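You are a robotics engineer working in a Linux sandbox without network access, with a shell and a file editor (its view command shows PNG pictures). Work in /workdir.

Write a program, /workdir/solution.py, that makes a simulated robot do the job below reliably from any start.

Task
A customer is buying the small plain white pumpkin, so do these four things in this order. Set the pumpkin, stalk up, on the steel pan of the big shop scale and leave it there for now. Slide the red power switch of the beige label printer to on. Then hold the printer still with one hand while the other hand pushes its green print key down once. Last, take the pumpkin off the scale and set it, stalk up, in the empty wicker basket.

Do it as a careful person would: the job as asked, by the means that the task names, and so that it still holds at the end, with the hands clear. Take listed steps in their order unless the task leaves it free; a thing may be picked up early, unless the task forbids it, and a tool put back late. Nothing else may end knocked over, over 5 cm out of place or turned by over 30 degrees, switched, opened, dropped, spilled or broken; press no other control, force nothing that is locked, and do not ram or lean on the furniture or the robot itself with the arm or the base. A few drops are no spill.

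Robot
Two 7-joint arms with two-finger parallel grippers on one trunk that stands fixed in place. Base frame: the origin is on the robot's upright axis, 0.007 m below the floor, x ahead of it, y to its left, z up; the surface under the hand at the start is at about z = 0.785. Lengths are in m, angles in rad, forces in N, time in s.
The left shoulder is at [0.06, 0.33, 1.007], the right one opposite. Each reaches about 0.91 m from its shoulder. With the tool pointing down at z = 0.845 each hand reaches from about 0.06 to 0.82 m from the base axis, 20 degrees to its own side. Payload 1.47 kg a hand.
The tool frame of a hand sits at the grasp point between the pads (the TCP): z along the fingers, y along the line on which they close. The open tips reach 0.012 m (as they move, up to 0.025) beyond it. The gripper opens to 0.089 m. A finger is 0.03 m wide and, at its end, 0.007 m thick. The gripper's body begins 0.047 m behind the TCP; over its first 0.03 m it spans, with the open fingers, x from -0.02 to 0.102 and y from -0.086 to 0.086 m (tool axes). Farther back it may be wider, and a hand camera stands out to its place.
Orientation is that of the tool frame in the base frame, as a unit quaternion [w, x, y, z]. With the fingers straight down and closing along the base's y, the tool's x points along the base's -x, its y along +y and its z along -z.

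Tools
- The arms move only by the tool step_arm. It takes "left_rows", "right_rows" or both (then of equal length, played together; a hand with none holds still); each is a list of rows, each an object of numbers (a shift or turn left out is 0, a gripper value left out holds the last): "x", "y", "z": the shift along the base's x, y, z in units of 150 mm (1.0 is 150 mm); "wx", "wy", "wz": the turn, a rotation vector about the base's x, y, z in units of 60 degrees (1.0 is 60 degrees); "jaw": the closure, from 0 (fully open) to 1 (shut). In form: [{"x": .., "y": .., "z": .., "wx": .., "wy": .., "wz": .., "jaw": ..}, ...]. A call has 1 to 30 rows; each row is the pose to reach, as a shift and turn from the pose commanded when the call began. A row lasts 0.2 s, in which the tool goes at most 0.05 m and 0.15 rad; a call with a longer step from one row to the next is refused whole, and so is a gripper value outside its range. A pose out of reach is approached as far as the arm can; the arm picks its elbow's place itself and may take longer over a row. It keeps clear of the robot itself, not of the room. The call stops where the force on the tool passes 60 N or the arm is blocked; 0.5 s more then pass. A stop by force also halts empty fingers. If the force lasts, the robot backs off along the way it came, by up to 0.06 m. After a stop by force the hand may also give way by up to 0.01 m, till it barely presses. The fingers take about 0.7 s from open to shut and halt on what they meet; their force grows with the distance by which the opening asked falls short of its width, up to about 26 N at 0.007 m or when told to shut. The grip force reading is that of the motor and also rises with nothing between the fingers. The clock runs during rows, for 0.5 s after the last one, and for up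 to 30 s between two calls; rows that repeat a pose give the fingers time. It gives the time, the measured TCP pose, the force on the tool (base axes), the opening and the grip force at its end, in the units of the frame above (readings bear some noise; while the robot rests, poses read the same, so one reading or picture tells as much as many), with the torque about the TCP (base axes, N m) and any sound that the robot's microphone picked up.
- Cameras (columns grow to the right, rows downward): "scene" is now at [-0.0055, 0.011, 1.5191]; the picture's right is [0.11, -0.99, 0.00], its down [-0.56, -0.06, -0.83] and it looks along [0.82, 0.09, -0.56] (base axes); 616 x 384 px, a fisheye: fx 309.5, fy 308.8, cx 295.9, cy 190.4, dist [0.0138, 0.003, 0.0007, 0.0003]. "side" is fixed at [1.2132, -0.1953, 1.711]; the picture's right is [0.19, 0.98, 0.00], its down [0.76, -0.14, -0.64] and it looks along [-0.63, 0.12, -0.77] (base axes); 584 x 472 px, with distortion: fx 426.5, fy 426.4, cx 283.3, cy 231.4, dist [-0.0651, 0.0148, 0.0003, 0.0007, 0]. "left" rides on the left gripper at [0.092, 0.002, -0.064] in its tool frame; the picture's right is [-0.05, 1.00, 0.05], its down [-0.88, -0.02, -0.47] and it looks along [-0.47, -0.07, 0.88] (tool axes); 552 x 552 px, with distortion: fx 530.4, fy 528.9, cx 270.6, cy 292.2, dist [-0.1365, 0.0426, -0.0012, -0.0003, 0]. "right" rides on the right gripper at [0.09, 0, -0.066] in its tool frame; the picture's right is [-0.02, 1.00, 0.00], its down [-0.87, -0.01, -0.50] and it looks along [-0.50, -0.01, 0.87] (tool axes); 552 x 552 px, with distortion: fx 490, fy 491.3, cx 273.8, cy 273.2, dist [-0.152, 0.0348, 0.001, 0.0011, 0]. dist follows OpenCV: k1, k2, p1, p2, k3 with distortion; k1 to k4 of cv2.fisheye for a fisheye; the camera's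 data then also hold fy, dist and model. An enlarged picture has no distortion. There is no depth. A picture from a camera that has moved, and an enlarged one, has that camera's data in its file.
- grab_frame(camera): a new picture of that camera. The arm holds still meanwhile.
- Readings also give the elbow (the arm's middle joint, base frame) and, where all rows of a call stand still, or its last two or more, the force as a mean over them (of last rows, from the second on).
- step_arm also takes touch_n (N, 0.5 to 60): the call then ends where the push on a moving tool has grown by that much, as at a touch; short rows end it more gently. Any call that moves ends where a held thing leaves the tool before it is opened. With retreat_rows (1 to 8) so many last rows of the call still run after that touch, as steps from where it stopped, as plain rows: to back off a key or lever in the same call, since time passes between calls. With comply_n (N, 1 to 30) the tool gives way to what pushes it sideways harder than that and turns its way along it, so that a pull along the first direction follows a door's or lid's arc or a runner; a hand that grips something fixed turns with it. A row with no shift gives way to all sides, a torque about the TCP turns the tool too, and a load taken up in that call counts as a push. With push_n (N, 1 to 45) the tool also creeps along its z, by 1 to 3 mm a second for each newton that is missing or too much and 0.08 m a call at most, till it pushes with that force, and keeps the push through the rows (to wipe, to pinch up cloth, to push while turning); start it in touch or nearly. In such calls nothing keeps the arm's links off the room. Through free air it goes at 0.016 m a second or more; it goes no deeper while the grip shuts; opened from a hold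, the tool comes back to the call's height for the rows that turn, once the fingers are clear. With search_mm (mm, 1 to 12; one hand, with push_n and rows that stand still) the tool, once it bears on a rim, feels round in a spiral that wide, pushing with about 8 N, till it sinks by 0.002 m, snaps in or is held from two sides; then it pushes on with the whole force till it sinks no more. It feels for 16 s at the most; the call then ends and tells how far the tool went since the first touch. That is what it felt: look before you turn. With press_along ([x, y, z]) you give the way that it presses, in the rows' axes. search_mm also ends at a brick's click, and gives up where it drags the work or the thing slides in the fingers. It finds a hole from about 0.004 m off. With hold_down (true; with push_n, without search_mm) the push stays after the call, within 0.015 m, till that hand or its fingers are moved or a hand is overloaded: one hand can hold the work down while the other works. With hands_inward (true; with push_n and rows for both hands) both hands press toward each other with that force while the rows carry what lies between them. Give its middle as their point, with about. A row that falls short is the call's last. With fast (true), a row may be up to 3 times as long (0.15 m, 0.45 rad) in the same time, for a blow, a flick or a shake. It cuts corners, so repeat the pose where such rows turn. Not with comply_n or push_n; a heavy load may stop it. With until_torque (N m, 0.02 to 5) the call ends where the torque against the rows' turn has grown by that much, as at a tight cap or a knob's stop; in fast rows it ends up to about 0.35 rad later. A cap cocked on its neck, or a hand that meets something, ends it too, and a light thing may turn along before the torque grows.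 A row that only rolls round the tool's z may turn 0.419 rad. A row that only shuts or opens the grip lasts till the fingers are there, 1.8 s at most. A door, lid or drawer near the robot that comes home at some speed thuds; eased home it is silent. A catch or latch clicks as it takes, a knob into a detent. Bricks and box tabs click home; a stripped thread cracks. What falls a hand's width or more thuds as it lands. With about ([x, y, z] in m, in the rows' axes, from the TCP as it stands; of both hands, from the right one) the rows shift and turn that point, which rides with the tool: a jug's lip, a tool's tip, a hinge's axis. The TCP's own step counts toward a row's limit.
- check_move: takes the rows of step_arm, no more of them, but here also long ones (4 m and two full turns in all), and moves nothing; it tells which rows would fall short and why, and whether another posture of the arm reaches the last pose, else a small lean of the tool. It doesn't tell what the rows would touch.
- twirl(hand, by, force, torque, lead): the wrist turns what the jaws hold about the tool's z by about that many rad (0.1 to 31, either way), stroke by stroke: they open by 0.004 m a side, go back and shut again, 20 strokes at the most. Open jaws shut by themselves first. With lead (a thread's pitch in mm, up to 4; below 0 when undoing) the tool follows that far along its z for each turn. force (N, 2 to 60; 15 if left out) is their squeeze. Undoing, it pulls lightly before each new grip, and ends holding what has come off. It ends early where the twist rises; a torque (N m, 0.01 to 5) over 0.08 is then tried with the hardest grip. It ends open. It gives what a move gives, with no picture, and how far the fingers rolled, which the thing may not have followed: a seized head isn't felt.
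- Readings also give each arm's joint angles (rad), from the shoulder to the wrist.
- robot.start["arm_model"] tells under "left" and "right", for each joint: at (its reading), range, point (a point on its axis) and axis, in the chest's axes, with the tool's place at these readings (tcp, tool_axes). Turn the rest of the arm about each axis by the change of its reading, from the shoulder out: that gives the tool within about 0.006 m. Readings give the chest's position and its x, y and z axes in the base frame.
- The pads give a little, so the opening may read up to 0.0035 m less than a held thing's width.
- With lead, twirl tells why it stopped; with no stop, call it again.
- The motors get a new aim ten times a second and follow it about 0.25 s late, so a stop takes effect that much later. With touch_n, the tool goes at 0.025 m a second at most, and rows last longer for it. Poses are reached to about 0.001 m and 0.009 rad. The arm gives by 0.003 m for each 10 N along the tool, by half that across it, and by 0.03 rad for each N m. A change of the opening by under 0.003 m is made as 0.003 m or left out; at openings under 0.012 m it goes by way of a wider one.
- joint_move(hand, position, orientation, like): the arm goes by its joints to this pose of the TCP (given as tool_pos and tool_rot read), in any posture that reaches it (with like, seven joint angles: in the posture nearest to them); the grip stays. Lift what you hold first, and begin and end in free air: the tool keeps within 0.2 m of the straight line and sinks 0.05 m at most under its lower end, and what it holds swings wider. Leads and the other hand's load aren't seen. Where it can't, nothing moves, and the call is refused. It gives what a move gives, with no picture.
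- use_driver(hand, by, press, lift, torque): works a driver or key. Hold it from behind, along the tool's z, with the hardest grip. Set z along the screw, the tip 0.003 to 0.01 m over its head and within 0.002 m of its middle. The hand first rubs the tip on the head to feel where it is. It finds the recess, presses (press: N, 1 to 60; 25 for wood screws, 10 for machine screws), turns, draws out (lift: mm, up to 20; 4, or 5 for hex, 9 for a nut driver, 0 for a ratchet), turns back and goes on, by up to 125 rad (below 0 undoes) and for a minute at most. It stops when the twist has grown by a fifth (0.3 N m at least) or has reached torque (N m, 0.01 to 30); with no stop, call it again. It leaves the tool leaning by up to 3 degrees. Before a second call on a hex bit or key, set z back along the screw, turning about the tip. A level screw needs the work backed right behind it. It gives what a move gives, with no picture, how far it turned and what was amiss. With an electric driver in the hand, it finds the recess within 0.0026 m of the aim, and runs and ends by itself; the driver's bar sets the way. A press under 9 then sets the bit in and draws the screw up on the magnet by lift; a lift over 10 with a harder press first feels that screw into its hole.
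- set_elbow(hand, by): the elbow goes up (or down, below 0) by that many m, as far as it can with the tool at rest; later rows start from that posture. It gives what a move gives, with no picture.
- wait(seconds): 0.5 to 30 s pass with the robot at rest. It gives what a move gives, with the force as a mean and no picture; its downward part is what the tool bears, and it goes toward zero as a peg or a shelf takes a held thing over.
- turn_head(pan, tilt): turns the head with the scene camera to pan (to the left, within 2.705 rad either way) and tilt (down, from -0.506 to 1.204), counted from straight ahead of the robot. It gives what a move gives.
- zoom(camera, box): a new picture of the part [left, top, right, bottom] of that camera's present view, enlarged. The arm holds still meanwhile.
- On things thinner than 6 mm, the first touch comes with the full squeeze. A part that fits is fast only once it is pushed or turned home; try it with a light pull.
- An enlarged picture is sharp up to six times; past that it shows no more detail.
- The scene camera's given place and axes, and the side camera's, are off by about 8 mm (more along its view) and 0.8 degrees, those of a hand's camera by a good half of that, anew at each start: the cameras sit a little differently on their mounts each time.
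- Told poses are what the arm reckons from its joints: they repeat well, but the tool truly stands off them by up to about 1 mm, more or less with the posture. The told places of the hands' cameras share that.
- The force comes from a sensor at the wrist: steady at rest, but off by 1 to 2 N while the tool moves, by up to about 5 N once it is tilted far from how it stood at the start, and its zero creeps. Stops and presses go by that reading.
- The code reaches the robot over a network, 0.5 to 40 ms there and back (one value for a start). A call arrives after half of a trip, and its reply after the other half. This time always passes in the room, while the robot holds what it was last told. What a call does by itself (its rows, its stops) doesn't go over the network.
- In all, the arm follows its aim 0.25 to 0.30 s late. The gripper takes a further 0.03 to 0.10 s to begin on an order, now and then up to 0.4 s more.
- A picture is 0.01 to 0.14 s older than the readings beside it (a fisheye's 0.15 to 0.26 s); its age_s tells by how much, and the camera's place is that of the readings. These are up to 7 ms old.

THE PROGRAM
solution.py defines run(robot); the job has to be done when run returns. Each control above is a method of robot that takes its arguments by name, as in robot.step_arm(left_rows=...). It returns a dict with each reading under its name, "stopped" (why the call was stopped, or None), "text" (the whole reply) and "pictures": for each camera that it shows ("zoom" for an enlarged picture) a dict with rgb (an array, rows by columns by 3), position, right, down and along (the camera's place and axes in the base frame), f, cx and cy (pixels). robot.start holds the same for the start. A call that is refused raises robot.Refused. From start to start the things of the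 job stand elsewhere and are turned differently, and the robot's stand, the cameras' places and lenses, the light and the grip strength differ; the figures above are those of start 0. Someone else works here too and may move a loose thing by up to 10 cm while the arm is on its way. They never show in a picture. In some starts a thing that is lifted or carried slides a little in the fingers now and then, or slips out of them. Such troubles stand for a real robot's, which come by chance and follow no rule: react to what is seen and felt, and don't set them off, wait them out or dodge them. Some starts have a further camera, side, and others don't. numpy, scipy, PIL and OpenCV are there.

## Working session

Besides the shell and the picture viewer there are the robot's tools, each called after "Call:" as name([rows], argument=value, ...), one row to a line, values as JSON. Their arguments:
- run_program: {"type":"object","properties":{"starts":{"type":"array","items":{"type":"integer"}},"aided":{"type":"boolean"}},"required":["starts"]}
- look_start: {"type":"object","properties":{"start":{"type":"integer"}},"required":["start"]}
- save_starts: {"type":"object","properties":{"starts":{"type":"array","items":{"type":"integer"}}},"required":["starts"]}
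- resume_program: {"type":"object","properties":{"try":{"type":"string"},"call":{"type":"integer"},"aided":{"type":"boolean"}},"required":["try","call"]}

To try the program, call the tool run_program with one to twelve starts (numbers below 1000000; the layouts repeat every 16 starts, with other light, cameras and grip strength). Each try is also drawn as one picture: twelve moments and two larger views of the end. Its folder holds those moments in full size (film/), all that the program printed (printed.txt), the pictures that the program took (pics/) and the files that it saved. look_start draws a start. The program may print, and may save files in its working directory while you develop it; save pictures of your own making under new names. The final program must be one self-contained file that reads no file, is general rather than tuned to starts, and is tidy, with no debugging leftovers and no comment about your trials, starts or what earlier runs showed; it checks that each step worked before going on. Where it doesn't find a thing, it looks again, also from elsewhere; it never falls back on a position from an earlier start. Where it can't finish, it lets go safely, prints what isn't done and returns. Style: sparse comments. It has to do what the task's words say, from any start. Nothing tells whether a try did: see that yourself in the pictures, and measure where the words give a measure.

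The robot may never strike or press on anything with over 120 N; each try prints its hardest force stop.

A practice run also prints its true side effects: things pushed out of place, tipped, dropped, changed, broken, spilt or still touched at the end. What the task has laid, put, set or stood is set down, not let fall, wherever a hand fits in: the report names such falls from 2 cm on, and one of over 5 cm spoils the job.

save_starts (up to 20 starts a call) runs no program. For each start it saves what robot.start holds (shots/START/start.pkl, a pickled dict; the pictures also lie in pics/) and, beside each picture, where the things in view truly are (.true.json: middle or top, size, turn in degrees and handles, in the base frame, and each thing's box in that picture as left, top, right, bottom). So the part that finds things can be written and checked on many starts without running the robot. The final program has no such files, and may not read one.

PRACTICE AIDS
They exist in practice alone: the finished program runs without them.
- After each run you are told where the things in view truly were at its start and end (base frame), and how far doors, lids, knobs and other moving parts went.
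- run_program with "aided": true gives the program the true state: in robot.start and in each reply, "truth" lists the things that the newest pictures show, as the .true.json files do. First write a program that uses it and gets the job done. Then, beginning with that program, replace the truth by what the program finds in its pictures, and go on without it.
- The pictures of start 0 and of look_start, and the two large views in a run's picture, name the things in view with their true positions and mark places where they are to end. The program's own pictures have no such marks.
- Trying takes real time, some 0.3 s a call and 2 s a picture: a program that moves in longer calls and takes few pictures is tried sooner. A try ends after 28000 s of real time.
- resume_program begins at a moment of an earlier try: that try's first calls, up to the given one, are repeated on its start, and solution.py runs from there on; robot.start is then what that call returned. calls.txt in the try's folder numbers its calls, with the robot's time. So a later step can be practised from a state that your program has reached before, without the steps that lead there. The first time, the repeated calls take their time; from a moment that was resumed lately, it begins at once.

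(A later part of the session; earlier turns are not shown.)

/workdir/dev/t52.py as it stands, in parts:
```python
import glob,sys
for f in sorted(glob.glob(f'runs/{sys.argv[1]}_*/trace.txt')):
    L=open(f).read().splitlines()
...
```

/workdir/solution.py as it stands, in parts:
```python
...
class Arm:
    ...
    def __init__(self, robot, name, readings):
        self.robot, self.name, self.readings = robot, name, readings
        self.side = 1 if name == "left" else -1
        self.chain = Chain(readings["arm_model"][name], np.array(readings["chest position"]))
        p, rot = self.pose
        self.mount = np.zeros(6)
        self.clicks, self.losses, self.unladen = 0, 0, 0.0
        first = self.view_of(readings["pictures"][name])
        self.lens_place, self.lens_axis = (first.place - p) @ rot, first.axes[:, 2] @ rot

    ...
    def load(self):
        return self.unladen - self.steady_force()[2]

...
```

Call:
run_program(starts=[482632,473293,493447,341753,136678,656170,914357,492208,5060,896482,901964,305838])

```text
start 482632: the program ran to its end; ended at 438 s after 264 calls; force stops 0; side effects: none; picture: runs/051_start482632/film.png
truly, at the start (base frame, m): white pumpkin middle [0.325, -0.16, 0.755], turned -4.0 degrees; shop scale pan top [0.825, -0.07, 0.825], turned -84.0 degrees; power switch of the label printer middle [0.363, -0.007, 0.805], slid to 0.0 (shut 0.0, open 0.015); label printer middle [0.319, 0.035, 0.761], turned 91.0 degrees; print key middle [0.361, 0.065, 0.804], slid to -0.0 (shut 0.0, open 0.004); basket top [0.329, 0.312, 0.733], turned 96.0 degrees; lid of the label printer middle [0.269, 0.034, 0.801], turned to -0.0 degrees (shut 0.0, open 105.0); wicker basket middle [0.329, 0.312, 0.782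], turned 96.0 degrees; rubber stamp middle [0.521, 0.267, 0.762], turned -26.0 degrees; ink pad middle [0.542, 0.162, 0.732], turned -86.0 degrees; order card middle [0.552, 0.026, 0.725], turned -95.0 degrees; lid of the ink pad middle [0.611, 0.167, 0.727], turned to 180.0 degrees (shut 0.0, open 180.0); sponge middle [0.546, 0.357, 0.741]
truly, at the end (base frame, m): white pumpkin middle [0.329, 0.314, 0.763], turned -33.0 degrees; shop scale pan top [0.825, -0.07, 0.825], turned -84.0 degrees; power switch of the label printer middle [0.362, 0.009, 0.805], slid to 0.0152 (shut 0.0, open 0.015); label printer middle [0.319, 0.035, 0.761], turned 92.0 degrees; print key middle [0.361, 0.065, 0.804], slid to -0.0 (shut 0.0, open 0.004); basket top [0.329, 0.312, 0.733], turned 96.0 degrees; lid middle [0.581, 0.715, 0.826], turned -82.0 degrees
truly, parts that move: power switch of the label printer slides from 0 (shut) to 15 (open) mm: 0 at the start, 0 to 15.2 on the way, 15.2 at the end; print key slides from 0 (shut) to 4 (open) mm: -0 at the start, -0 to 3.8 on the way, -0 at the end; lid of the label printer turns from 0 (shut) to 105 (open) degrees: -0 at the start, -0 to -0 on the way, -0 at the end; lid of the ink pad turns from 0 (shut) to 180 (open) degrees: 180 at the start, 180 to 180 on the way, 180 at the end; shop scale tare button slides from 0 (shut) to 2 (open) mm: -0 at the start, -0 to -0 on the way, -0 at the end
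Done.

start 473293: the program ran to its end; ended at 448 s after 277 calls; force stops 0; side effects: none; picture: runs/051_start473293/film.png
truly, at the start (base frame, m): white pumpkin middle [0.35, -0.344, 0.744], turned 169.0 degrees; shop scale pan top [0.81, -0.154, 0.813], turned -86.0 degrees; power switch of the label printer middle [0.369, -0.124, 0.794], slid to -0.0 (shut 0.0, open 0.015); label printer middle [0.317, -0.094, 0.75], turned 105.0 degrees; print key middle [0.35, -0.056, 0.793], slid to -0.0 (shut 0.0, open 0.004); basket top [0.347, 0.282, 0.722], turned -86.0 degrees; rubber stamp middle [0.511, 0.203, 0.751], turned -54.0 degrees; lid middle [0.508, -0.528, 0.814], turned -136.0 degrees; ink pad middle [0.584, 0.115, 0.722], turned -57.0 degrees; wicker basket middle [0.347, 0.282, 0.771], turned -86.0 degrees; sponge middle [0.596, 0.251, 0.73]; order card middle [0.545, -0.048, 0.715], turned -97.0 degrees; lid of the label printer middle [0.27, -0.107, 0.79], turned to -0.0 degrees (shut 0.0, open 105.0); lid of the ink pad middle [0.641, 0.152, 0.717], turned to 180.0 degrees (shut 0.0, open 180.0); seed tub middle [0.508, -0.528, 0.765], turned -136.0 degrees; enamel mug middle [0.592, 0.351, 0.752], turned -16.0 degrees
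truly, at the end (base frame, m): white pumpkin middle [0.339, 0.28, 0.752], turned 172.0 degrees; shop scale pan top [0.81, -0.154, 0.813], turned -86.0 degrees; power switch of the label printer middle [0.363, -0.107, 0.794], slid to 0.015 (shut 0.0, open 0.015); label printer middle [0.316, -0.093, 0.75], turned 106.0 degrees; print key middle [0.348, -0.054, 0.793], slid to -0.0 (shut 0.0, open 0.004); basket top [0.347, 0.282, 0.722], turned -86.0 degrees; lid middle [0.508, -0.528, 0.814], turned -136.0 degrees; seed tub middle [0.508, -0.528, 0.765], turned -136.0 degrees
truly, parts that move: power switch of the label printer slides from 0 (shut) to 15 (open) mm: -0 at the start, -0 to 15 on the way, 15 at the end; print key slides from 0 (shut) to 4 (open) mm: -0 at the start, -0 to 3.7 on the way, -0 at the end; lid of the label printer turns from 0 (shut) to 105 (open) degrees: -0 at the start, -0 to -0 on the way, -0 at the end; lid of the ink pad turns from 0 (shut) to 180 (open) degrees: 180 at the start, 180 to 180 on the way, 180 at the end; shop scale tare button slides from 0 (shut) to 2 (open) mm: -0 at the start, -0 to -0 on the way, -0 at the end
Done.

start 493447: the program ran to its end; ended at 442 s after 273 calls; force stops 0; side effects: none; picture: runs/051_start493447/film.png
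truly, at the start (base frame, m): white pumpkin middle [0.395, -0.332, 0.812], turned -131.0 degrees; shop scale pan top [0.827, 0.018, 0.887], turned -90.0 degrees; power switch of the label printer middle [0.298, -0.034, 0.866], slid to 0.0 (shut 0.0, open 0.016); label printer middle [0.322, -0.094, 0.818], turned -113.0 degrees; print key middle [0.268, -0.104, 0.865], slid to -0.0 (shut 0.0, open 0.004); basket top [0.332, 0.392, 0.788], turned -87.0 degrees; lid of the label printer middle [0.371, -0.115, 0.861], turned to -0.0 degrees (shut 0.0, open 105.0); flask cup middle [0.515, -0.466, 1.017], turned 174.0 degrees; order card middle [0.545, 0.15, 0.78], turned -101.0 degrees; vacuum flask middle [0.515, -0.466, 0.909], turned 174.0 degrees; lid middle [0.287, -0.527, 0.888], turned -80.0 degrees; shop scale tare button middle [0.66, -0.044, 0.845], slid to -0.0 (shut 0.0, open 0.002); wicker basket middle [0.332, 0.392, 0.841], turned -87.0 degrees
truly, at the end (base frame, m): white pumpkin middle [0.307, 0.391, 0.82], turned -25.0 degrees; shop scale pan top [0.827, 0.018, 0.887], turned -90.0 degrees; power switch of the label printer middle [0.289, -0.051, 0.866], slid to 0.0164 (shut 0.0, open 0.016); label printer middle [0.32, -0.096, 0.818], turned -112.0 degrees; print key middle [0.266, -0.107, 0.865], slid to -0.0 (shut 0.0, open 0.004); basket top [0.332, 0.392, 0.788], turned -87.0 degrees; flask cup middle [0.515, -0.466, 1.017], turned 174.0 degrees; lid middle [0.287, -0.527, 0.888], turned -80.0 degrees; seed tub middle [0.287, -0.527, 0.834], turned -80.0 degrees; vacuum flask middle [0.515, -0.466, 0.909], turned 174.0 degrees
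truly, parts that move: power switch of the label printer slides from 0 (shut) to 16 (open) mm: 0 at the start, 0 to 16.4 on the way, 16.4 at the end; print key slides from 0 (shut) to 4 (open) mm: -0 at the start, -0 to 4.1 on the way, -0 at the end; lid of the label printer turns from 0 (shut) to 105 (open) degrees: -0 at the start, -0 to -0 on the way, -0 at the end; shop scale tare button slides from 0 (shut) to 2 (open) mm: -0 at the start, -0 to -0 on the way, -0 at the end; lid of the ink pad turns from 0 (shut) to 180 (open) degrees: 180 at the start, 180 to 180 on the way, 180 at the end
Done.

start 341753: the program ran to its end; ended at 534 s after 326 calls; force stops 0; side effects: none; picture: runs/051_start341753/film.png
truly, at the start (base frame, m): white pumpkin middle [0.408, -0.143, 0.84], turned -166.0 degrees; shop scale pan top [0.834, -0.017, 0.918], turned -93.0 degrees; power switch of the label printer middle [0.269, 0.068, 0.896], slid to 0.0 (shut 0.0, open 0.017); label printer middle [0.284, 0.133, 0.846], turned 32.0 degrees; print key middle [0.336, 0.11, 0.895], slid to -0.0 (shut 0.0, open 0.004); basket top [0.37, 0.53, 0.815], turned -93.0 degrees; lid of the label printer middle [0.255, 0.18, 0.891], turned to -0.0 degrees (shut 0.0, open 105.0); shop scale tare button middle [0.658, -0.071, 0.875], slid to -0.0 (shut 0.0, open 0.002)
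truly, at the end (base frame, m): white pumpkin middle [0.349, 0.528, 0.848], turned -23.0 degrees; shop scale pan top [0.834, -0.017, 0.918], turned -93.0 degrees; power switch of the label printer middle [0.287, 0.079, 0.896], slid to 0.0169 (shut 0.0, open 0.017); label printer middle [0.287, 0.135, 0.846], turned 33.0 degrees; print key middle [0.339, 0.113, 0.895], slid to -0.0 (shut 0.0, open 0.004); basket top [0.37, 0.53, 0.815], turned -93.0 degrees; wicker basket middle [0.37, 0.53, 0.87], turned -93.0 degrees
truly, parts that move: power switch of the label printer slides from 0 (shut) to 17 (open) mm: 0 at the start, 0 to 16.9 on the way, 16.9 at the end; print key slides from 0 (shut) to 4 (open) mm: -0 at the start, -0 to 4.2 on the way, -0 at the end; lid of the label printer turns from 0 (shut) to 105 (open) degrees: -0 at the start, -0 to -0 on the way, -0 at the end; shop scale tare button slides from 0 (shut) to 2 (open) mm: -0 at the start, -0 to -0 on the way, -0 at the end; lid of the ink pad turns from 0 (shut) to 180 (open) degrees: 180 at the start, 180 to 180 on the way, 180 at the end
Done.

start 136678: the program ran to its end; ended at 650 s after 395 calls; force stops 0; side effects: none; picture: runs/051_start136678/film.png
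truly, at the start (base frame, m): white pumpkin middle [0.275, -0.325, 0.815], turned -92.0 degrees; shop scale pan top [0.87, -0.114, 0.891], turned -96.0 degrees; power switch of the label printer middle [0.401, 0.128, 0.869], slid to 0.0 (shut 0.0, open 0.016); label printer middle [0.426, 0.068, 0.821], turned -112.0 degrees; print key middle [0.373, 0.057, 0.868], slid to -0.0 (shut 0.0, open 0.004); basket top [0.417, 0.455, 0.791], turned -92.0 degrees; lid of the label printer middle [0.476, 0.049, 0.865], turned to -0.0 degrees (shut 0.0, open 105.0)
truly, at the end (base frame, m): white pumpkin middle [0.436, 0.419, 0.823], turned -159.0 degrees; shop scale pan top [0.87, -0.114, 0.891], turned -96.0 degrees; power switch of the label printer middle [0.394, 0.112, 0.869], slid to 0.0164 (shut 0.0, open 0.016); label printer middle [0.426, 0.067, 0.821], turned -111.0 degrees; print key middle [0.372, 0.055, 0.868], slid to -0.0 (shut 0.0, open 0.004); basket top [0.417, 0.455, 0.791], turned -92.0 degrees; wicker basket middle [0.417, 0.455, 0.845], turned -92.0 degrees
truly, parts that move: power switch of the label printer slides from 0 (shut) to 16 (open) mm: 0 at the start, 0 to 16.4 on the way, 16.4 at the end; print key slides from 0 (shut) to 4 (open) mm: -0 at the start, -0 to 4.1 on the way, -0 at the end; lid of the label printer turns from 0 (shut) to 105 (open) degrees: -0 at the start, -0 to -0 on the way, -0 at the end; shop scale tare button slides from 0 (shut) to 2 (open) mm: -0 at the start, -0 to -0 on the way, -0 at the end; lid of the ink pad turns from 0 (shut) to 180 (open) degrees: 180 at the start, 180 to 180 on the way, 180 at the end
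The pumpkin slipped out of the hand.
Done.

start 656170: the program ran to its end; ended at 432 s after 264 calls; force stops 0; side effects: none; picture: runs/051_start656170/film.png
truly, at the start (base frame, m): white pumpkin middle [0.485, -0.305, 0.728], turned -55.0 degrees; shop scale pan top [0.831, -0.132, 0.796], turned -86.0 degrees; power switch of the label printer middle [0.359, -0.1, 0.777], slid to 0.0 (shut 0.0, open 0.015); label printer middle [0.41, -0.129, 0.733], turned -75.0 degrees; print key middle [0.377, -0.167, 0.776], slid to -0.0 (shut 0.0, open 0.004); basket top [0.369, 0.297, 0.706], turned -86.0 degrees; lid of the label printer middle [0.457, -0.117, 0.773], turned to -0.0 degrees (shut 0.0, open 105.0); ink pad middle [0.562, 0.097, 0.705], turned -119.0 degrees; wicker basket middle [0.369, 0.297, 0.754], turned -86.0 degrees; order card middle [0.568, -0.029, 0.699], turned -97.0 degrees; rubber stamp middle [0.53, 0.267, 0.735], turned -71.0 degrees; lid of the ink pad middle [0.621, 0.065, 0.7], turned to 180.0 degrees (shut 0.0, open 180.0)
truly, at the end (base frame, m): white pumpkin middle [0.372, 0.299, 0.735], turned -39.0 degrees; shop scale pan top [0.831, -0.132, 0.796], turned -86.0 degrees; power switch of the label printer middle [0.364, -0.119, 0.777], slid to 0.0149 (shut 0.0, open 0.015); label printer middle [0.412, -0.133, 0.734], turned -74.0 degrees; print key middle [0.379, -0.171, 0.776], slid to -0.0 (shut 0.0, open 0.004); basket top [0.369, 0.297, 0.706], turned -86.0 degrees; onion squash middle [0.39, 0.616, 0.759], turned 114.0 degrees; lid middle [0.561, 0.625, 0.797], turned -52.0 degrees
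truly, parts that move: power switch of the label printer slides from 0 (shut) to 15 (open) mm: 0 at the start, 0 to 14.9 on the way, 14.9 at the end; print key slides from 0 (shut) to 4 (open) mm: -0 at the start, -0 to 3.7 on the way, -0 at the end; lid of the label printer turns from 0 (shut) to 105 (open) degrees: -0 at the start, -0 to -0 on the way, -0 at the end; lid of the ink pad turns from 0 (shut) to 180 (open) degrees: 180 at the start, 180 to 180 on the way, 180 at the end; shop scale tare button slides from 0 (shut) to 2 (open) mm: -0 at the start, -0 to -0 on the way, -0 at the end
Done.

start 914357: the program ran to its end; ended at 511 s after 322 calls; force stops 0; side effects: none; picture: runs/051_start914357/film.png
truly, at the start (base frame, m): white pumpkin middle [0.57, -0.172, 0.748], turned 150.0 degrees; shop scale pan top [0.845, -0.082, 0.817], turned -85.0 degrees; power switch of the label printer middle [0.403, -0.035, 0.798], slid to -0.0 (shut 0.0, open 0.015); label printer middle [0.351, -0.062, 0.754], turned 163.0 degrees; print key middle [0.336, -0.014, 0.797], slid to -0.0 (shut 0.0, open 0.004); basket top [0.338, 0.381, 0.727], turned -90.0 degrees; lid of the label printer middle [0.336, -0.109, 0.794], turned to -0.0 degrees (shut 0.0, open 105.0); rubber stamp middle [0.528, 0.29, 0.756], turned -61.0 degrees; ink pad middle [0.536, 0.152, 0.726], turned -85.0 degrees; wicker basket middle [0.338, 0.381, 0.775], turned -90.0 degrees; lid of the ink pad middle [0.603, 0.159, 0.721], turned to 180.0 degrees (shut 0.0, open 180.0); order card middle [0.577, 0.015, 0.719], turned -96.0 degrees; sponge middle [0.648, 0.349, 0.734]
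truly, at the end (base frame, m): white pumpkin middle [0.332, 0.379, 0.756], turned 140.0 degrees; shop scale pan top [0.845, -0.082, 0.817], turned -85.0 degrees; power switch of the label printer middle [0.388, -0.029, 0.798], slid to 0.015 (shut 0.0, open 0.015); label printer middle [0.35, -0.062, 0.754], turned 163.0 degrees; print key middle [0.335, -0.014, 0.797], slid to -0.0 (shut 0.0, open 0.004); basket top [0.338, 0.381, 0.727], turned -90.0 degrees; lid middle [0.577, 0.689, 0.819], turned -78.0 degrees
truly, parts that move: power switch of the label printer slides from 0 (shut) to 15 (open) mm: -0 at the start, -0 to 15 on the way, 15 at the end; print key slides from 0 (shut) to 4 (open) mm: -0 at the start, -0 to 3.7 on the way, -0 at the end; lid of the label printer turns from 0 (shut) to 105 (open) degrees: -0 at the start, -0 to -0 on the way, -0 at the end; lid of the ink pad turns from 0 (shut) to 180 (open) degrees: 180 at the start, 180 to 180 on the way, 180 at the end; shop scale tare button slides from 0 (shut) to 2 (open) mm: -0 at the start, -0 to -0 on the way, -0 at the end
The pumpkin slipped out of the hand.
The pumpkin slipped out of the hand.
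Done.

start 492208: the program ran to its end; ended at 436 s after 276 calls; force stops 0; side effects: none; picture: runs/051_start492208/film.png
truly, at the start (base frame, m): white pumpkin middle [0.413, -0.329, 0.818], turned -29.0 degrees; shop scale pan top [0.831, -0.178, 0.893], turned -90.0 degrees; power switch of the label printer middle [0.428, -0.141, 0.872], slid to 0.0 (shut 0.0, open 0.016); label printer middle [0.38, -0.098, 0.824], turned 93.0 degrees; print key middle [0.423, -0.065, 0.871], slid to -0.0 (shut 0.0, open 0.004); basket top [0.335, 0.287, 0.794], turned 90.0 degrees; lid of the label printer middle [0.326, -0.101, 0.867], turned to -0.0 degrees (shut 0.0, open 105.0); wicker basket middle [0.335, 0.287, 0.847], turned 90.0 degrees
truly, at the end (base frame, m): white pumpkin middle [0.311, 0.291, 0.826], turned -29.0 degrees; shop scale pan top [0.831, -0.178, 0.893], turned -90.0 degrees; power switch of the label printer middle [0.427, -0.121, 0.872], slid to 0.0164 (shut 0.0, open 0.016); label printer middle [0.379, -0.095, 0.824], turned 94.0 degrees; print key middle [0.423, -0.061, 0.871], slid to -0.0 (shut 0.0, open 0.004); basket top [0.335, 0.287, 0.794], turned 90.0 degrees; acorn squash middle [0.396, -0.552, 0.837], turned -54.0 degrees; lid middle [0.605, 0.661, 0.894], turned -90.0 degrees
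truly, parts that move: power switch of the label printer slides from 0 (shut) to 16 (open) mm: 0 at the start, 0 to 16.4 on the way, 16.4 at the end; print key slides from 0 (shut) to 4 (open) mm: -0 at the start, -0 to 4.1 on the way, -0 at the end; lid of the label printer turns from 0 (shut) to 105 (open) degrees: -0 at the start, -0 to -0 on the way, -0 at the end; shop scale tare button slides from 0 (shut) to 2 (open) mm: -0 at the start, -0 to -0 on the way, -0 at the end; lid of the ink pad turns from 0 (shut) to 180 (open) degrees: 180 at the start, 180 to 180 on the way, 180 at the end
Done.

start 5060: the program ran to its end; ended at 907 s after 522 calls; force stops 0; side effects: none; picture: runs/051_start5060/film.png
truly, at the start (base frame, m): white pumpkin middle [0.44, -0.296, 0.741], turned -26.0 degrees; shop scale pan top [0.795, -0.1, 0.809], turned -94.0 degrees; power switch of the label printer middle [0.332, 0.096, 0.79], slid to 0.0 (shut 0.0, open 0.015); label printer middle [0.375, 0.057, 0.746], turned -87.0 degrees; print key middle [0.335, 0.027, 0.789], slid to -0.0 (shut 0.0, open 0.004); basket top [0.396, 0.387, 0.719], turned -94.0 degrees; flask cup middle [0.525, -0.438, 0.926], turned -140.0 degrees; lid of the label printer middle [0.423, 0.059, 0.786], turned to -0.0 degrees (shut 0.0, open 105.0); shop scale tare button middle [0.64, -0.145, 0.771], slid to -0.0 (shut 0.0, open 0.002); vacuum flask middle [0.525, -0.438, 0.829], turned -140.0 degrees; striped squash middle [0.61, -0.348, 0.747], turned -97.0 degrees; order card middle [0.549, 0.038, 0.712], turned -105.0 degrees; price ticket middle [0.669, -0.254, 0.712], turned -14.0 degrees; wicker basket middle [0.396, 0.387, 0.767], turned -94.0 degrees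; shop scale middle [0.777, -0.098, 0.906], turned -94.0 degrees
truly, at the end (base frame, m): white pumpkin middle [0.401, 0.386, 0.748], turned -33.0 degrees; shop scale pan top [0.795, -0.1, 0.809], turned -94.0 degrees; power switch of the label printer middle [0.331, 0.076, 0.79], slid to 0.0148 (shut 0.0, open 0.015); label printer middle [0.374, 0.053, 0.746], turned -85.0 degrees; print key middle [0.335, 0.022, 0.789], slid to -0.0 (shut 0.0, open 0.004); basket top [0.396, 0.387, 0.719], turned -94.0 degrees; flask cup middle [0.525, -0.438, 0.926], turned -140.0 degrees; funnel middle [0.343, -0.473, 0.769], turned 66.0 degrees; vacuum flask middle [0.525, -0.438, 0.829], turned -140.0 degrees
truly, parts that move: power switch of the label printer slides from 0 (shut) to 15 (open) mm: 0 at the start, 0 to 14.8 on the way, 14.8 at the end; print key slides from 0 (shut) to 4 (open) mm: -0 at the start, -0 to 3.7 on the way, -0 at the end; lid of the label printer turns from 0 (shut) to 105 (open) degrees: -0 at the start, -0 to -0 on the way, -0 at the end; shop scale tare button slides from 0 (shut) to 2 (open) mm: -0 at the start, -0 to -0 on the way, -0 at the end; lid of the ink pad turns from 0 (shut) to 180 (open) degrees: 180 at the start, 180 to 180 on the way, 180 at the end
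The pumpkin slipped out of the hand.
The pumpkin slipped out of the hand.
Done.

start 896482: the program ran to its end; ended at 412 s after 255 calls; force stops 0; side effects: none; picture: runs/051_start896482/film.png
truly, at the start (base frame, m): white pumpkin middle [0.458, -0.196, 0.754], turned 92.0 degrees; shop scale pan top [0.777, -0.153, 0.825], turned -89.0 degrees; power switch of the label printer middle [0.235, -0.104, 0.805], slid to 0.0 (shut 0.0, open 0.015); label printer middle [0.275, -0.15, 0.76], turned -94.0 degrees; print key middle [0.23, -0.176, 0.804], slid to -0.0 (shut 0.0, open 0.004); basket top [0.287, 0.234, 0.731], turned -92.0 degrees; lid of the label printer middle [0.325, -0.153, 0.801], turned to -0.0 degrees (shut 0.0, open 105.0); onion squash middle [0.497, -0.414, 0.786], turned -94.0 degrees
truly, at the end (base frame, m): white pumpkin middle [0.285, 0.235, 0.762], turned -131.0 degrees; shop scale pan top [0.777, -0.153, 0.825], turned -89.0 degrees; power switch of the label printer middle [0.234, -0.119, 0.805], slid to 0.0154 (shut 0.0, open 0.015); label printer middle [0.275, -0.15, 0.76], turned -94.0 degrees; print key middle [0.23, -0.176, 0.804], slid to -0.0 (shut 0.0, open 0.004); basket top [0.287, 0.234, 0.731], turned -92.0 degrees; lid middle [0.558, 0.634, 0.826], turned -89.0 degrees; seed tub middle [0.558, 0.634, 0.775], turned -89.0 degrees
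truly, parts that move: power switch of the label printer slides from 0 (shut) to 15 (open) mm: 0 at the start, 0 to 15.4 on the way, 15.4 at the end; print key slides from 0 (shut) to 4 (open) mm: -0 at the start, -0 to 3.9 on the way, -0 at the end; lid of the label printer turns from 0 (shut) to 105 (open) degrees: -0 at the start, -0 to -0 on the way, -0 at the end; shop scale tare button slides from 0 (shut) to 2 (open) mm: -0 at the start, -0 to -0 on the way, -0 at the end; lid of the ink pad turns from 0 (shut) to 180 (open) degrees: 180 at the start, 180 to 180 on the way, 180 at the end
Done.

start 901964: the program ran to its end; ended at 414 s after 257 calls; force stops 0; side effects: none; picture: runs/051_start901964/film.png
truly, at the start (base frame, m): white pumpkin middle [0.497, -0.185, 0.74], turned -99.0 degrees; shop scale pan top [0.833, -0.112, 0.809], turned -84.0 degrees; power switch of the label printer middle [0.298, 0.005, 0.79], slid to 0.0 (shut 0.0, open 0.015); label printer middle [0.355, -0.01, 0.746], turned -60.0 degrees; print key middle [0.333, -0.056, 0.789], slid to -0.0 (shut 0.0, open 0.004); basket top [0.349, 0.305, 0.718], turned -84.0 degrees; lid of the label printer middle [0.398, 0.014, 0.785], turned to -0.0 degrees (shut 0.0, open 105.0); rubber stamp middle [0.528, 0.212, 0.747], turned -19.0 degrees; wicker basket middle [0.349, 0.305, 0.767], turned -84.0 degrees; ink pad middle [0.588, 0.114, 0.717], turned -116.0 degrees; order card middle [0.563, -0.018, 0.711], turned -95.0 degrees; shop scale tare button middle [0.686, -0.184, 0.771], slid to -0.0 (shut 0.0, open 0.002); lid of the ink pad middle [0.65, 0.084, 0.712], turned to 180.0 degrees (shut 0.0, open 180.0); sponge middle [0.637, 0.319, 0.726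]; onion squash middle [0.547, -0.434, 0.766], turned -11.0 degrees; full label roll middle [0.725, 0.152, 0.739], turned -87.0 degrees
truly, at the end (base frame, m): white pumpkin middle [0.342, 0.305, 0.747], turned -37.0 degrees; shop scale pan top [0.833, -0.112, 0.809], turned -84.0 degrees; power switch of the label printer middle [0.306, -0.014, 0.79], slid to 0.015 (shut 0.0, open 0.015); label printer middle [0.356, -0.015, 0.746], turned -58.0 degrees; print key middle [0.336, -0.061, 0.789], slid to -0.0 (shut 0.0, open 0.004); basket top [0.349, 0.305, 0.718], turned -84.0 degrees; lid middle [0.585, 0.648, 0.81], turned -139.0 degrees
truly, parts that move: power switch of the label printer slides from 0 (shut) to 15 (open) mm: 0 at the start, 0 to 15 on the way, 15 at the end; print key slides from 0 (shut) to 4 (open) mm: -0 at the start, -0 to 3.8 on the way, -0 at the end; lid of the label printer turns from 0 (shut) to 105 (open) degrees: -0 at the start, -0 to -0 on the way, -0 at the end; shop scale tare button slides from 0 (shut) to 2 (open) mm: -0 at the start, -0 to -0 on the way, -0 at the end; lid of the ink pad turns from 0 (shut) to 180 (open) degrees: 180 at the start, 180 to 180 on the way, 180 at the end
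Done.

start 305838: the program ran to its end; ended at 459 s after 274 calls; force stops 0; side effects: none; picture: runs/051_start305838/film.png
truly, at the start (base frame, m): white pumpkin middle [0.507, -0.325, 0.822], turned 84.0 degrees; shop scale pan top [0.797, -0.26, 0.898], turned -95.0 degrees; power switch of the label printer middle [0.339, -0.156, 0.876], slid to 0.0 (shut 0.0, open 0.017); label printer middle [0.275, -0.143, 0.828], turned 123.0 degrees; print key middle [0.296, -0.092, 0.875], slid to -0.0 (shut 0.0, open 0.004); basket top [0.359, 0.291, 0.797], turned -95.0 degrees; lid of the label printer middle [0.229, -0.173, 0.872], turned to -0.0 degrees (shut 0.0, open 105.0); flask cup middle [0.514, -0.513, 1.029], turned 91.0 degrees; wicker basket middle [0.359, 0.291, 0.851], turned -95.0 degrees; rubber stamp middle [0.53, 0.172, 0.83], turned -52.0 degrees; ink pad middle [0.54, 0.038, 0.796], turned -59.0 degrees; onion squash middle [0.316, -0.505, 0.857], turned -107.0 degrees
truly, at the end (base frame, m): white pumpkin middle [0.383, 0.286, 0.83], turned -140.0 degrees; shop scale pan top [0.797, -0.26, 0.898], turned -95.0 degrees; power switch of the label printer middle [0.329, -0.138, 0.876], slid to 0.0166 (shut 0.0, open 0.017); label printer middle [0.274, -0.14, 0.828], turned 125.0 degrees; print key middle [0.294, -0.088, 0.875], slid to -0.0 (shut 0.0, open 0.004); basket top [0.359, 0.291, 0.797], turned -95.0 degrees; flask cup middle [0.514, -0.513, 1.029], turned 91.0 degrees; vacuum flask middle [0.514, -0.513, 0.92], turned 91.0 degrees; onion squash middle [0.316, -0.505, 0.857], turned -107.0 degrees
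truly, parts that move: power switch of the label printer slides from 0 (shut) to 17 (open) mm: 0 at the start, 0 to 16.6 on the way, 16.6 at the end; print key slides from 0 (shut) to 4 (open) mm: -0 at the start, -0 to 4.1 on the way, -0 at the end; lid of the label printer turns from 0 (shut) to 105 (open) degrees: -0 at the start, -0 to -0 on the way, -0 at the end; shop scale tare button slides from 0 (shut) to 2 (open) mm: -0 at the start, -0 to -0 on the way, -0 at the end; lid of the ink pad turns from 0 (shut) to 180 (open) degrees: 180 at the start, 180 to 180 on the way, 180 at the end
Done.
```

```bash
cd /workdir; cp solution.py dev/final_051.py; cat runs/051_start5060/pics/$(ls runs/051_start5060/pics | grep json | tail -1); cat > dev/t53.py <<'E'
import glob,json,sys,cv2,numpy as np
tiles=[]
for d in sorted(glob.glob(f'runs/{sys.argv[1]}_*')):
    P=[(f,json.load(open(f))) for f in sorted(glob.glob(d+'/pics/*.json'))]
    pos=lambda j: np.array(j.get('position') or j.get('pos'))
    P=P[18:]
    pan=[f for f,j in P if pos(j)[0]>.62 and j['along'][2]<-.8 and abs(j['along'][1])<.25 and j['along'][0]>-.1]
    row=[]
    for f in (pan[0],P[-1][0]):
        im=cv2.imread(f.replace('.json','.png')); h,w=im.shape[:2]
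        im=cv2.resize(im[h//2-190:h//2+190,w//2-190:w//2+190],(230,230))
        cv2.putText(im,d.split('start')[1]+' '+f[-15:-5].split('/')[-1],(3,14),0,.45,(0,0,255),1)
        row.append(im)
    tiles.append(np.hstack(row))
while len(tiles)%3: tiles.append(0*tiles[0])
cv2.imwrite(f'dev/ends_{sys.argv[1]}.png',np.vstack([np.hstack(tiles[i:i+3]) for i in range(0,len(tiles),3)]))
E
python3 dev/t53.py 051
```

```text
{"position": [0.4003, 0.3899, 0.9901], "right": [0.815, -0.5796, -0.0002], "down": [-0.5796, -0.815, -0.0019], "along": [0.0009, 0.0016, -1.0], "f": 464.1, "cx": 277.4, "cy": 275.5, "fy": 464.7, "dist": [-0.1936, 0.0567, 0.0022, 0.0007, 0], "model": "radial", "age_s": 0.098}
```

View /workdir/dev/ends_051.png

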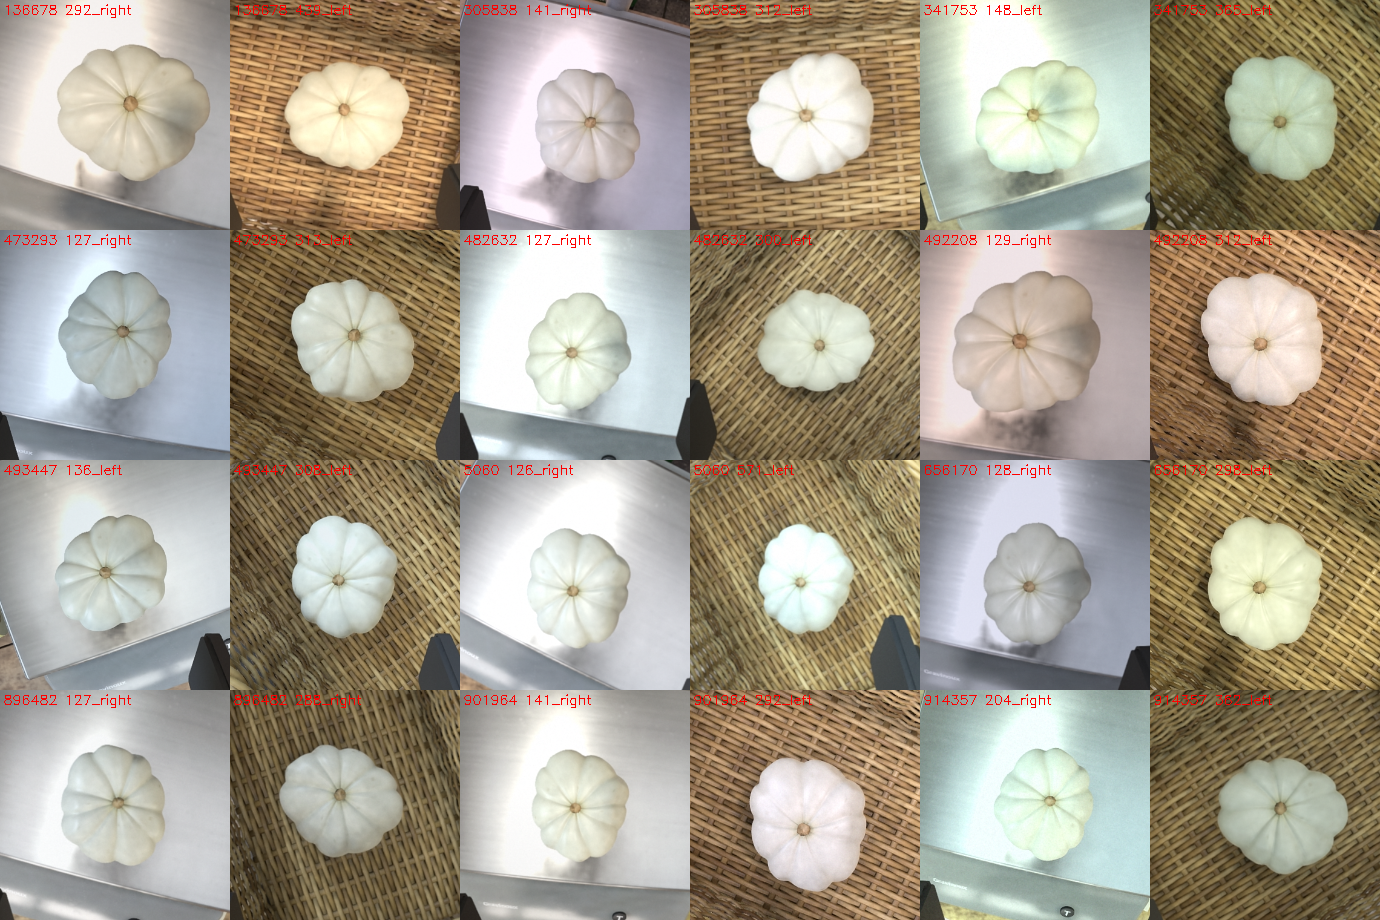

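View /workdir/runs/051_start5060/film.png

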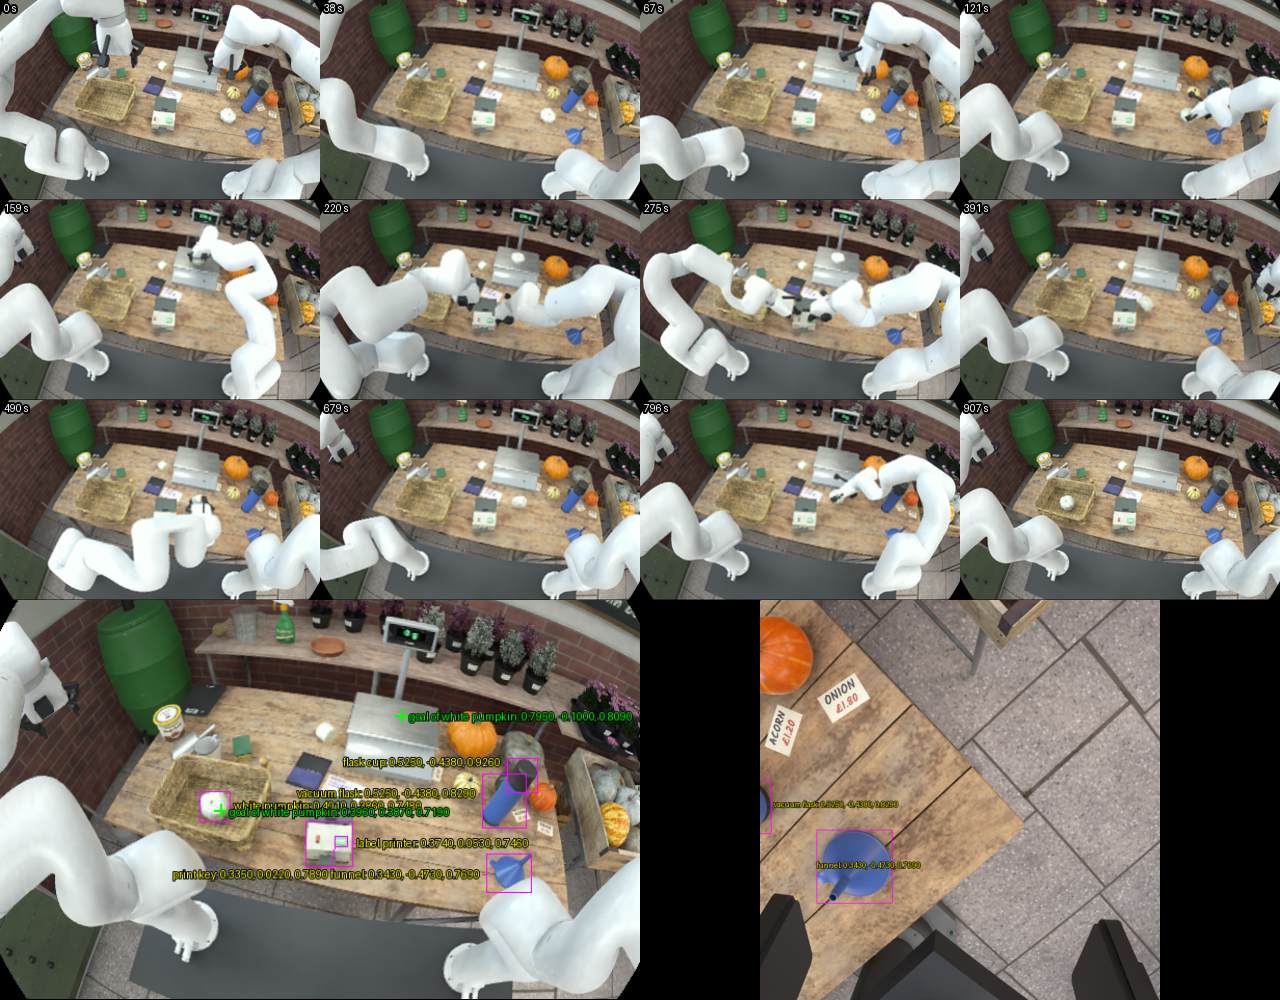

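Call:
run_program(starts=[172449,113375,456643,703179])

```text
start 172449: the program ran to its end; ended at 496 s after 292 calls; force stops 0; side effects: none; picture: runs/052_start172449/film.png
truly, at the start (base frame, m): white pumpkin middle [0.515, -0.358, 0.741], turned -121.0 degrees; shop scale pan top [0.84, -0.03, 0.81], turned -84.0 degrees; power switch of the label printer middle [0.432, 0.083, 0.791], slid to -0.0 (shut 0.0, open 0.015); label printer middle [0.375, 0.1, 0.747], turned 119.0 degrees; print key middle [0.398, 0.145, 0.79], slid to -0.0 (shut 0.0, open 0.004); basket top [0.334, 0.401, 0.719], turned -84.0 degrees; lid of the label printer middle [0.332, 0.076, 0.787], turned to -0.0 degrees (shut 0.0, open 105.0)
truly, at the end (base frame, m): white pumpkin middle [0.33, 0.4, 0.749], turned -29.0 degrees; shop scale pan top [0.84, -0.03, 0.81], turned -84.0 degrees; power switch of the label printer middle [0.425, 0.097, 0.791], slid to 0.015 (shut 0.0, open 0.015); label printer middle [0.375, 0.1, 0.747], turned 119.0 degrees; print key middle [0.398, 0.145, 0.79], slid to -0.0 (shut 0.0, open 0.004); basket top [0.334, 0.401, 0.719], turned -84.0 degrees; flask cup middle [0.589, -0.533, 0.929], turned 104.0 degrees; lid middle [0.584, 0.715, 0.811], turned -31.0 degrees; vacuum flask middle [0.589, -0.533, 0.83], turned 104.0 degrees
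truly, parts that move: power switch of the label printer slides from 0 (shut) to 15 (open) mm: -0 at the start, -0 to 15 on the way, 15 at the end; print key slides from 0 (shut) to 4 (open) mm: -0 at the start, -0 to 3.8 on the way, -0 at the end; lid of the label printer turns from 0 (shut) to 105 (open) degrees: -0 at the start, -0 to -0 on the way, -0 at the end; shop scale tare button slides from 0 (shut) to 2 (open) mm: -0 at the start, -0 to -0 on the way, -0 at the end; lid of the ink pad turns from 0 (shut) to 180 (open) degrees: 180 at the start, 180 to 180 on the way, 180 at the end
Done.

start 113375: the program ran to its end; ended at 476 s after 289 calls; force stops 0; side effects: none; picture: runs/052_start113375/film.png
truly, at the start (base frame, m): white pumpkin middle [0.348, -0.253, 0.824], turned 23.0 degrees; shop scale pan top [0.819, -0.215, 0.9], turned -92.0 degrees; power switch of the label printer middle [0.439, 0.026, 0.878], slid to 0.0 (shut 0.0, open 0.017); label printer middle [0.401, -0.027, 0.83], turned -171.0 degrees; print key middle [0.363, 0.014, 0.877], slid to -0.0 (shut 0.0, open 0.004); basket top [0.355, 0.313, 0.799], turned -92.0 degrees; lid of the label printer middle [0.409, -0.08, 0.874], turned to -0.0 degrees (shut 0.0, open 105.0); wicker basket middle [0.355, 0.313, 0.853], turned -92.0 degrees; rubber stamp middle [0.528, 0.209, 0.832], turned -60.0 degrees; ink pad middle [0.595, 0.122, 0.798], turned -142.0 degrees; order card middle [0.539, -0.071, 0.792], turned -103.0 degrees; shop scale tare button middle [0.648, -0.271, 0.858], slid to -0.0 (shut 0.0, open 0.002); lid of the ink pad middle [0.641, 0.063, 0.793], turned to 180.0 degrees (shut 0.0, open 180.0)
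truly, at the end (base frame, m): white pumpkin middle [0.379, 0.31, 0.832], turned -141.0 degrees; shop scale pan top [0.819, -0.215, 0.9], turned -92.0 degrees; power switch of the label printer middle [0.422, 0.024, 0.878], slid to 0.0166 (shut 0.0, open 0.017); label printer middle [0.4, -0.027, 0.83], turned -170.0 degrees; print key middle [0.362, 0.014, 0.877], slid to -0.0 (shut 0.0, open 0.004); basket top [0.354, 0.313, 0.799], turned -92.0 degrees; flask cup middle [0.556, -0.56, 1.031], turned -104.0 degrees; vacuum flask middle [0.556, -0.56, 0.922], turned -104.0 degrees; lid middle [0.59, 0.653, 0.901], turned -94.0 degrees
truly, parts that move: power switch of the label printer slides from 0 (shut) to 17 (open) mm: 0 at the start, 0 to 16.6 on the way, 16.6 at the end; print key slides from 0 (shut) to 4 (open) mm: -0 at the start, -0 to 4.1 on the way, -0 at the end; lid of the label printer turns from 0 (shut) to 105 (open) degrees: -0 at the start, -0 to -0 on the way, -0 at the end; shop scale tare button slides from 0 (shut) to 2 (open) mm: -0 at the start, -0 to -0 on the way, -0 at the end; lid of the ink pad turns from 0 (shut) to 180 (open) degrees: 180 at the start, 180 to 180 on the way, 180 at the end
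Done.

start 456643: the program ran to its end; ended at 462 s after 276 calls; force stops 0; side effects: none; picture: runs/052_start456643/film.png
truly, at the start (base frame, m): white pumpkin middle [0.333, -0.283, 0.744], turned -2.0 degrees; shop scale pan top [0.789, -0.222, 0.813], turned -92.0 degrees; power switch of the label printer middle [0.286, -0.118, 0.794], slid to -0.0 (shut 0.0, open 0.015); label printer middle [0.329, -0.16, 0.749], turned -89.0 degrees; print key middle [0.288, -0.189, 0.793], slid to -0.0 (shut 0.0, open 0.004); basket top [0.351, 0.297, 0.721], turned 88.0 degrees; lid of the label printer middle [0.379, -0.159, 0.79], turned to -0.0 degrees (shut 0.0, open 105.0)
truly, at the end (base frame, m): white pumpkin middle [0.351, 0.297, 0.751], turned -134.0 degrees; shop scale pan top [0.789, -0.222, 0.813], turned -92.0 degrees; power switch of the label printer middle [0.286, -0.135, 0.794], slid to 0.0152 (shut 0.0, open 0.015); label printer middle [0.329, -0.161, 0.749], turned -88.0 degrees; print key middle [0.288, -0.191, 0.793], slid to -0.0 (shut 0.0, open 0.004); basket top [0.351, 0.297, 0.721], turned 88.0 degrees; lid middle [0.561, 0.597, 0.815], turned -95.0 degrees
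truly, parts that move: power switch of the label printer slides from 0 (shut) to 15 (open) mm: -0 at the start, -0 to 15.2 on the way, 15.2 at the end; print key slides from 0 (shut) to 4 (open) mm: -0 at the start, -0 to 3.8 on the way, -0 at the end; lid of the label printer turns from 0 (shut) to 105 (open) degrees: -0 at the start, -0 to -0 on the way, -0 at the end; shop scale tare button slides from 0 (shut) to 2 (open) mm: -0 at the start, -0 to -0 on the way, -0 at the end; lid of the ink pad turns from 0 (shut) to 180 (open) degrees: 179.9 at the start, 179.9 to 179.9 on the way, 179.9 at the end
Done.

start 703179: the program ran to its end; ended at 613 s after 343 calls; force stops 0; side effects: none; picture: runs/052_start703179/film.png
truly, at the start (base frame, m): white pumpkin middle [0.317, -0.251, 0.776], turned 125.0 degrees; shop scale pan top [0.825, -0.246, 0.848], turned -97.0 degrees; power switch of the label printer middle [0.363, 0.05, 0.828], slid to -0.0 (shut 0.0, open 0.016); label printer middle [0.412, 0.012, 0.782], turned -82.0 degrees; print key middle [0.373, -0.023, 0.827], slid to -0.0 (shut 0.0, open 0.004); basket top [0.434, 0.288, 0.753], turned -97.0 degrees; lid of the label printer middle [0.462, 0.02, 0.823], turned to -0.0 degrees (shut 0.0, open 105.0); wicker basket middle [0.434, 0.288, 0.804], turned -97.0 degrees; rubber stamp middle [0.587, 0.176, 0.784], turned -65.0 degrees
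truly, at the end (base frame, m): white pumpkin middle [0.432, 0.285, 0.784], turned 157.0 degrees; shop scale pan top [0.825, -0.246, 0.848], turned -97.0 degrees; power switch of the label printer middle [0.364, 0.028, 0.828], slid to 0.0156 (shut 0.0, open 0.016); label printer middle [0.412, 0.008, 0.782], turned -80.0 degrees; print key middle [0.374, -0.028, 0.827], slid to -0.0 (shut 0.0, open 0.004); acorn squash middle [0.409, 0.621, 0.794], turned -52.0 degrees; funnel middle [0.437, -0.497, 0.806], turned -83.0 degrees
truly, parts that move: power switch of the label printer slides from 0 (shut) to 16 (open) mm: -0 at the start, -0 to 15.6 on the way, 15.6 at the end; print key slides from 0 (shut) to 4 (open) mm: -0 at the start, -0 to 3.9 on the way, -0 at the end; lid of the label printer turns from 0 (shut) to 105 (open) degrees: -0 at the start, -0 to -0 on the way, -0 at the end; shop scale tare button slides from 0 (shut) to 2 (open) mm: -0 at the start, -0 to -0 on the way, -0 at the end; lid of the ink pad turns from 0 (shut) to 180 (open) degrees: 180 at the start, 180 to 180 on the way, 180 at the end; seed scale tare button slides from 0 (shut) to 2 (open) mm: -0 at the start, -0 to -0 on the way, -0 at the end
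Done.
```

```bash
cd /workdir && cat > dev/t54.py <<'E'
import glob,json,sys,cv2,numpy as np
rows=[]
for d in sys.argv[2:]:
    F=sorted(glob.glob(f'runs/{d}/pics/*.png')); F=[f for f in F if '/000_' not in f][17:]
    T=[]
    for f in F:
        im=cv2.resize(cv2.imread(f),(120,120),interpolation=cv2.INTER_AREA)
        cv2.putText(im,d.split('start')[1]+' '+f.split('/')[-1][:3],(2,11),0,.36,(0,0,255),1); T.append(im)
    while len(T)%12: T.append(0*T[0])
    rows+=[np.hstack(T[i:i+12]) for i in range(0,len(T),12)]
cv2.imwrite(sys.argv[1],np.vstack(rows))
E
python3 dev/t54.py dev/slips_051.png 051_start136678 051_start914357 051_start5060 051_start341753
```

```text
(no output)
```

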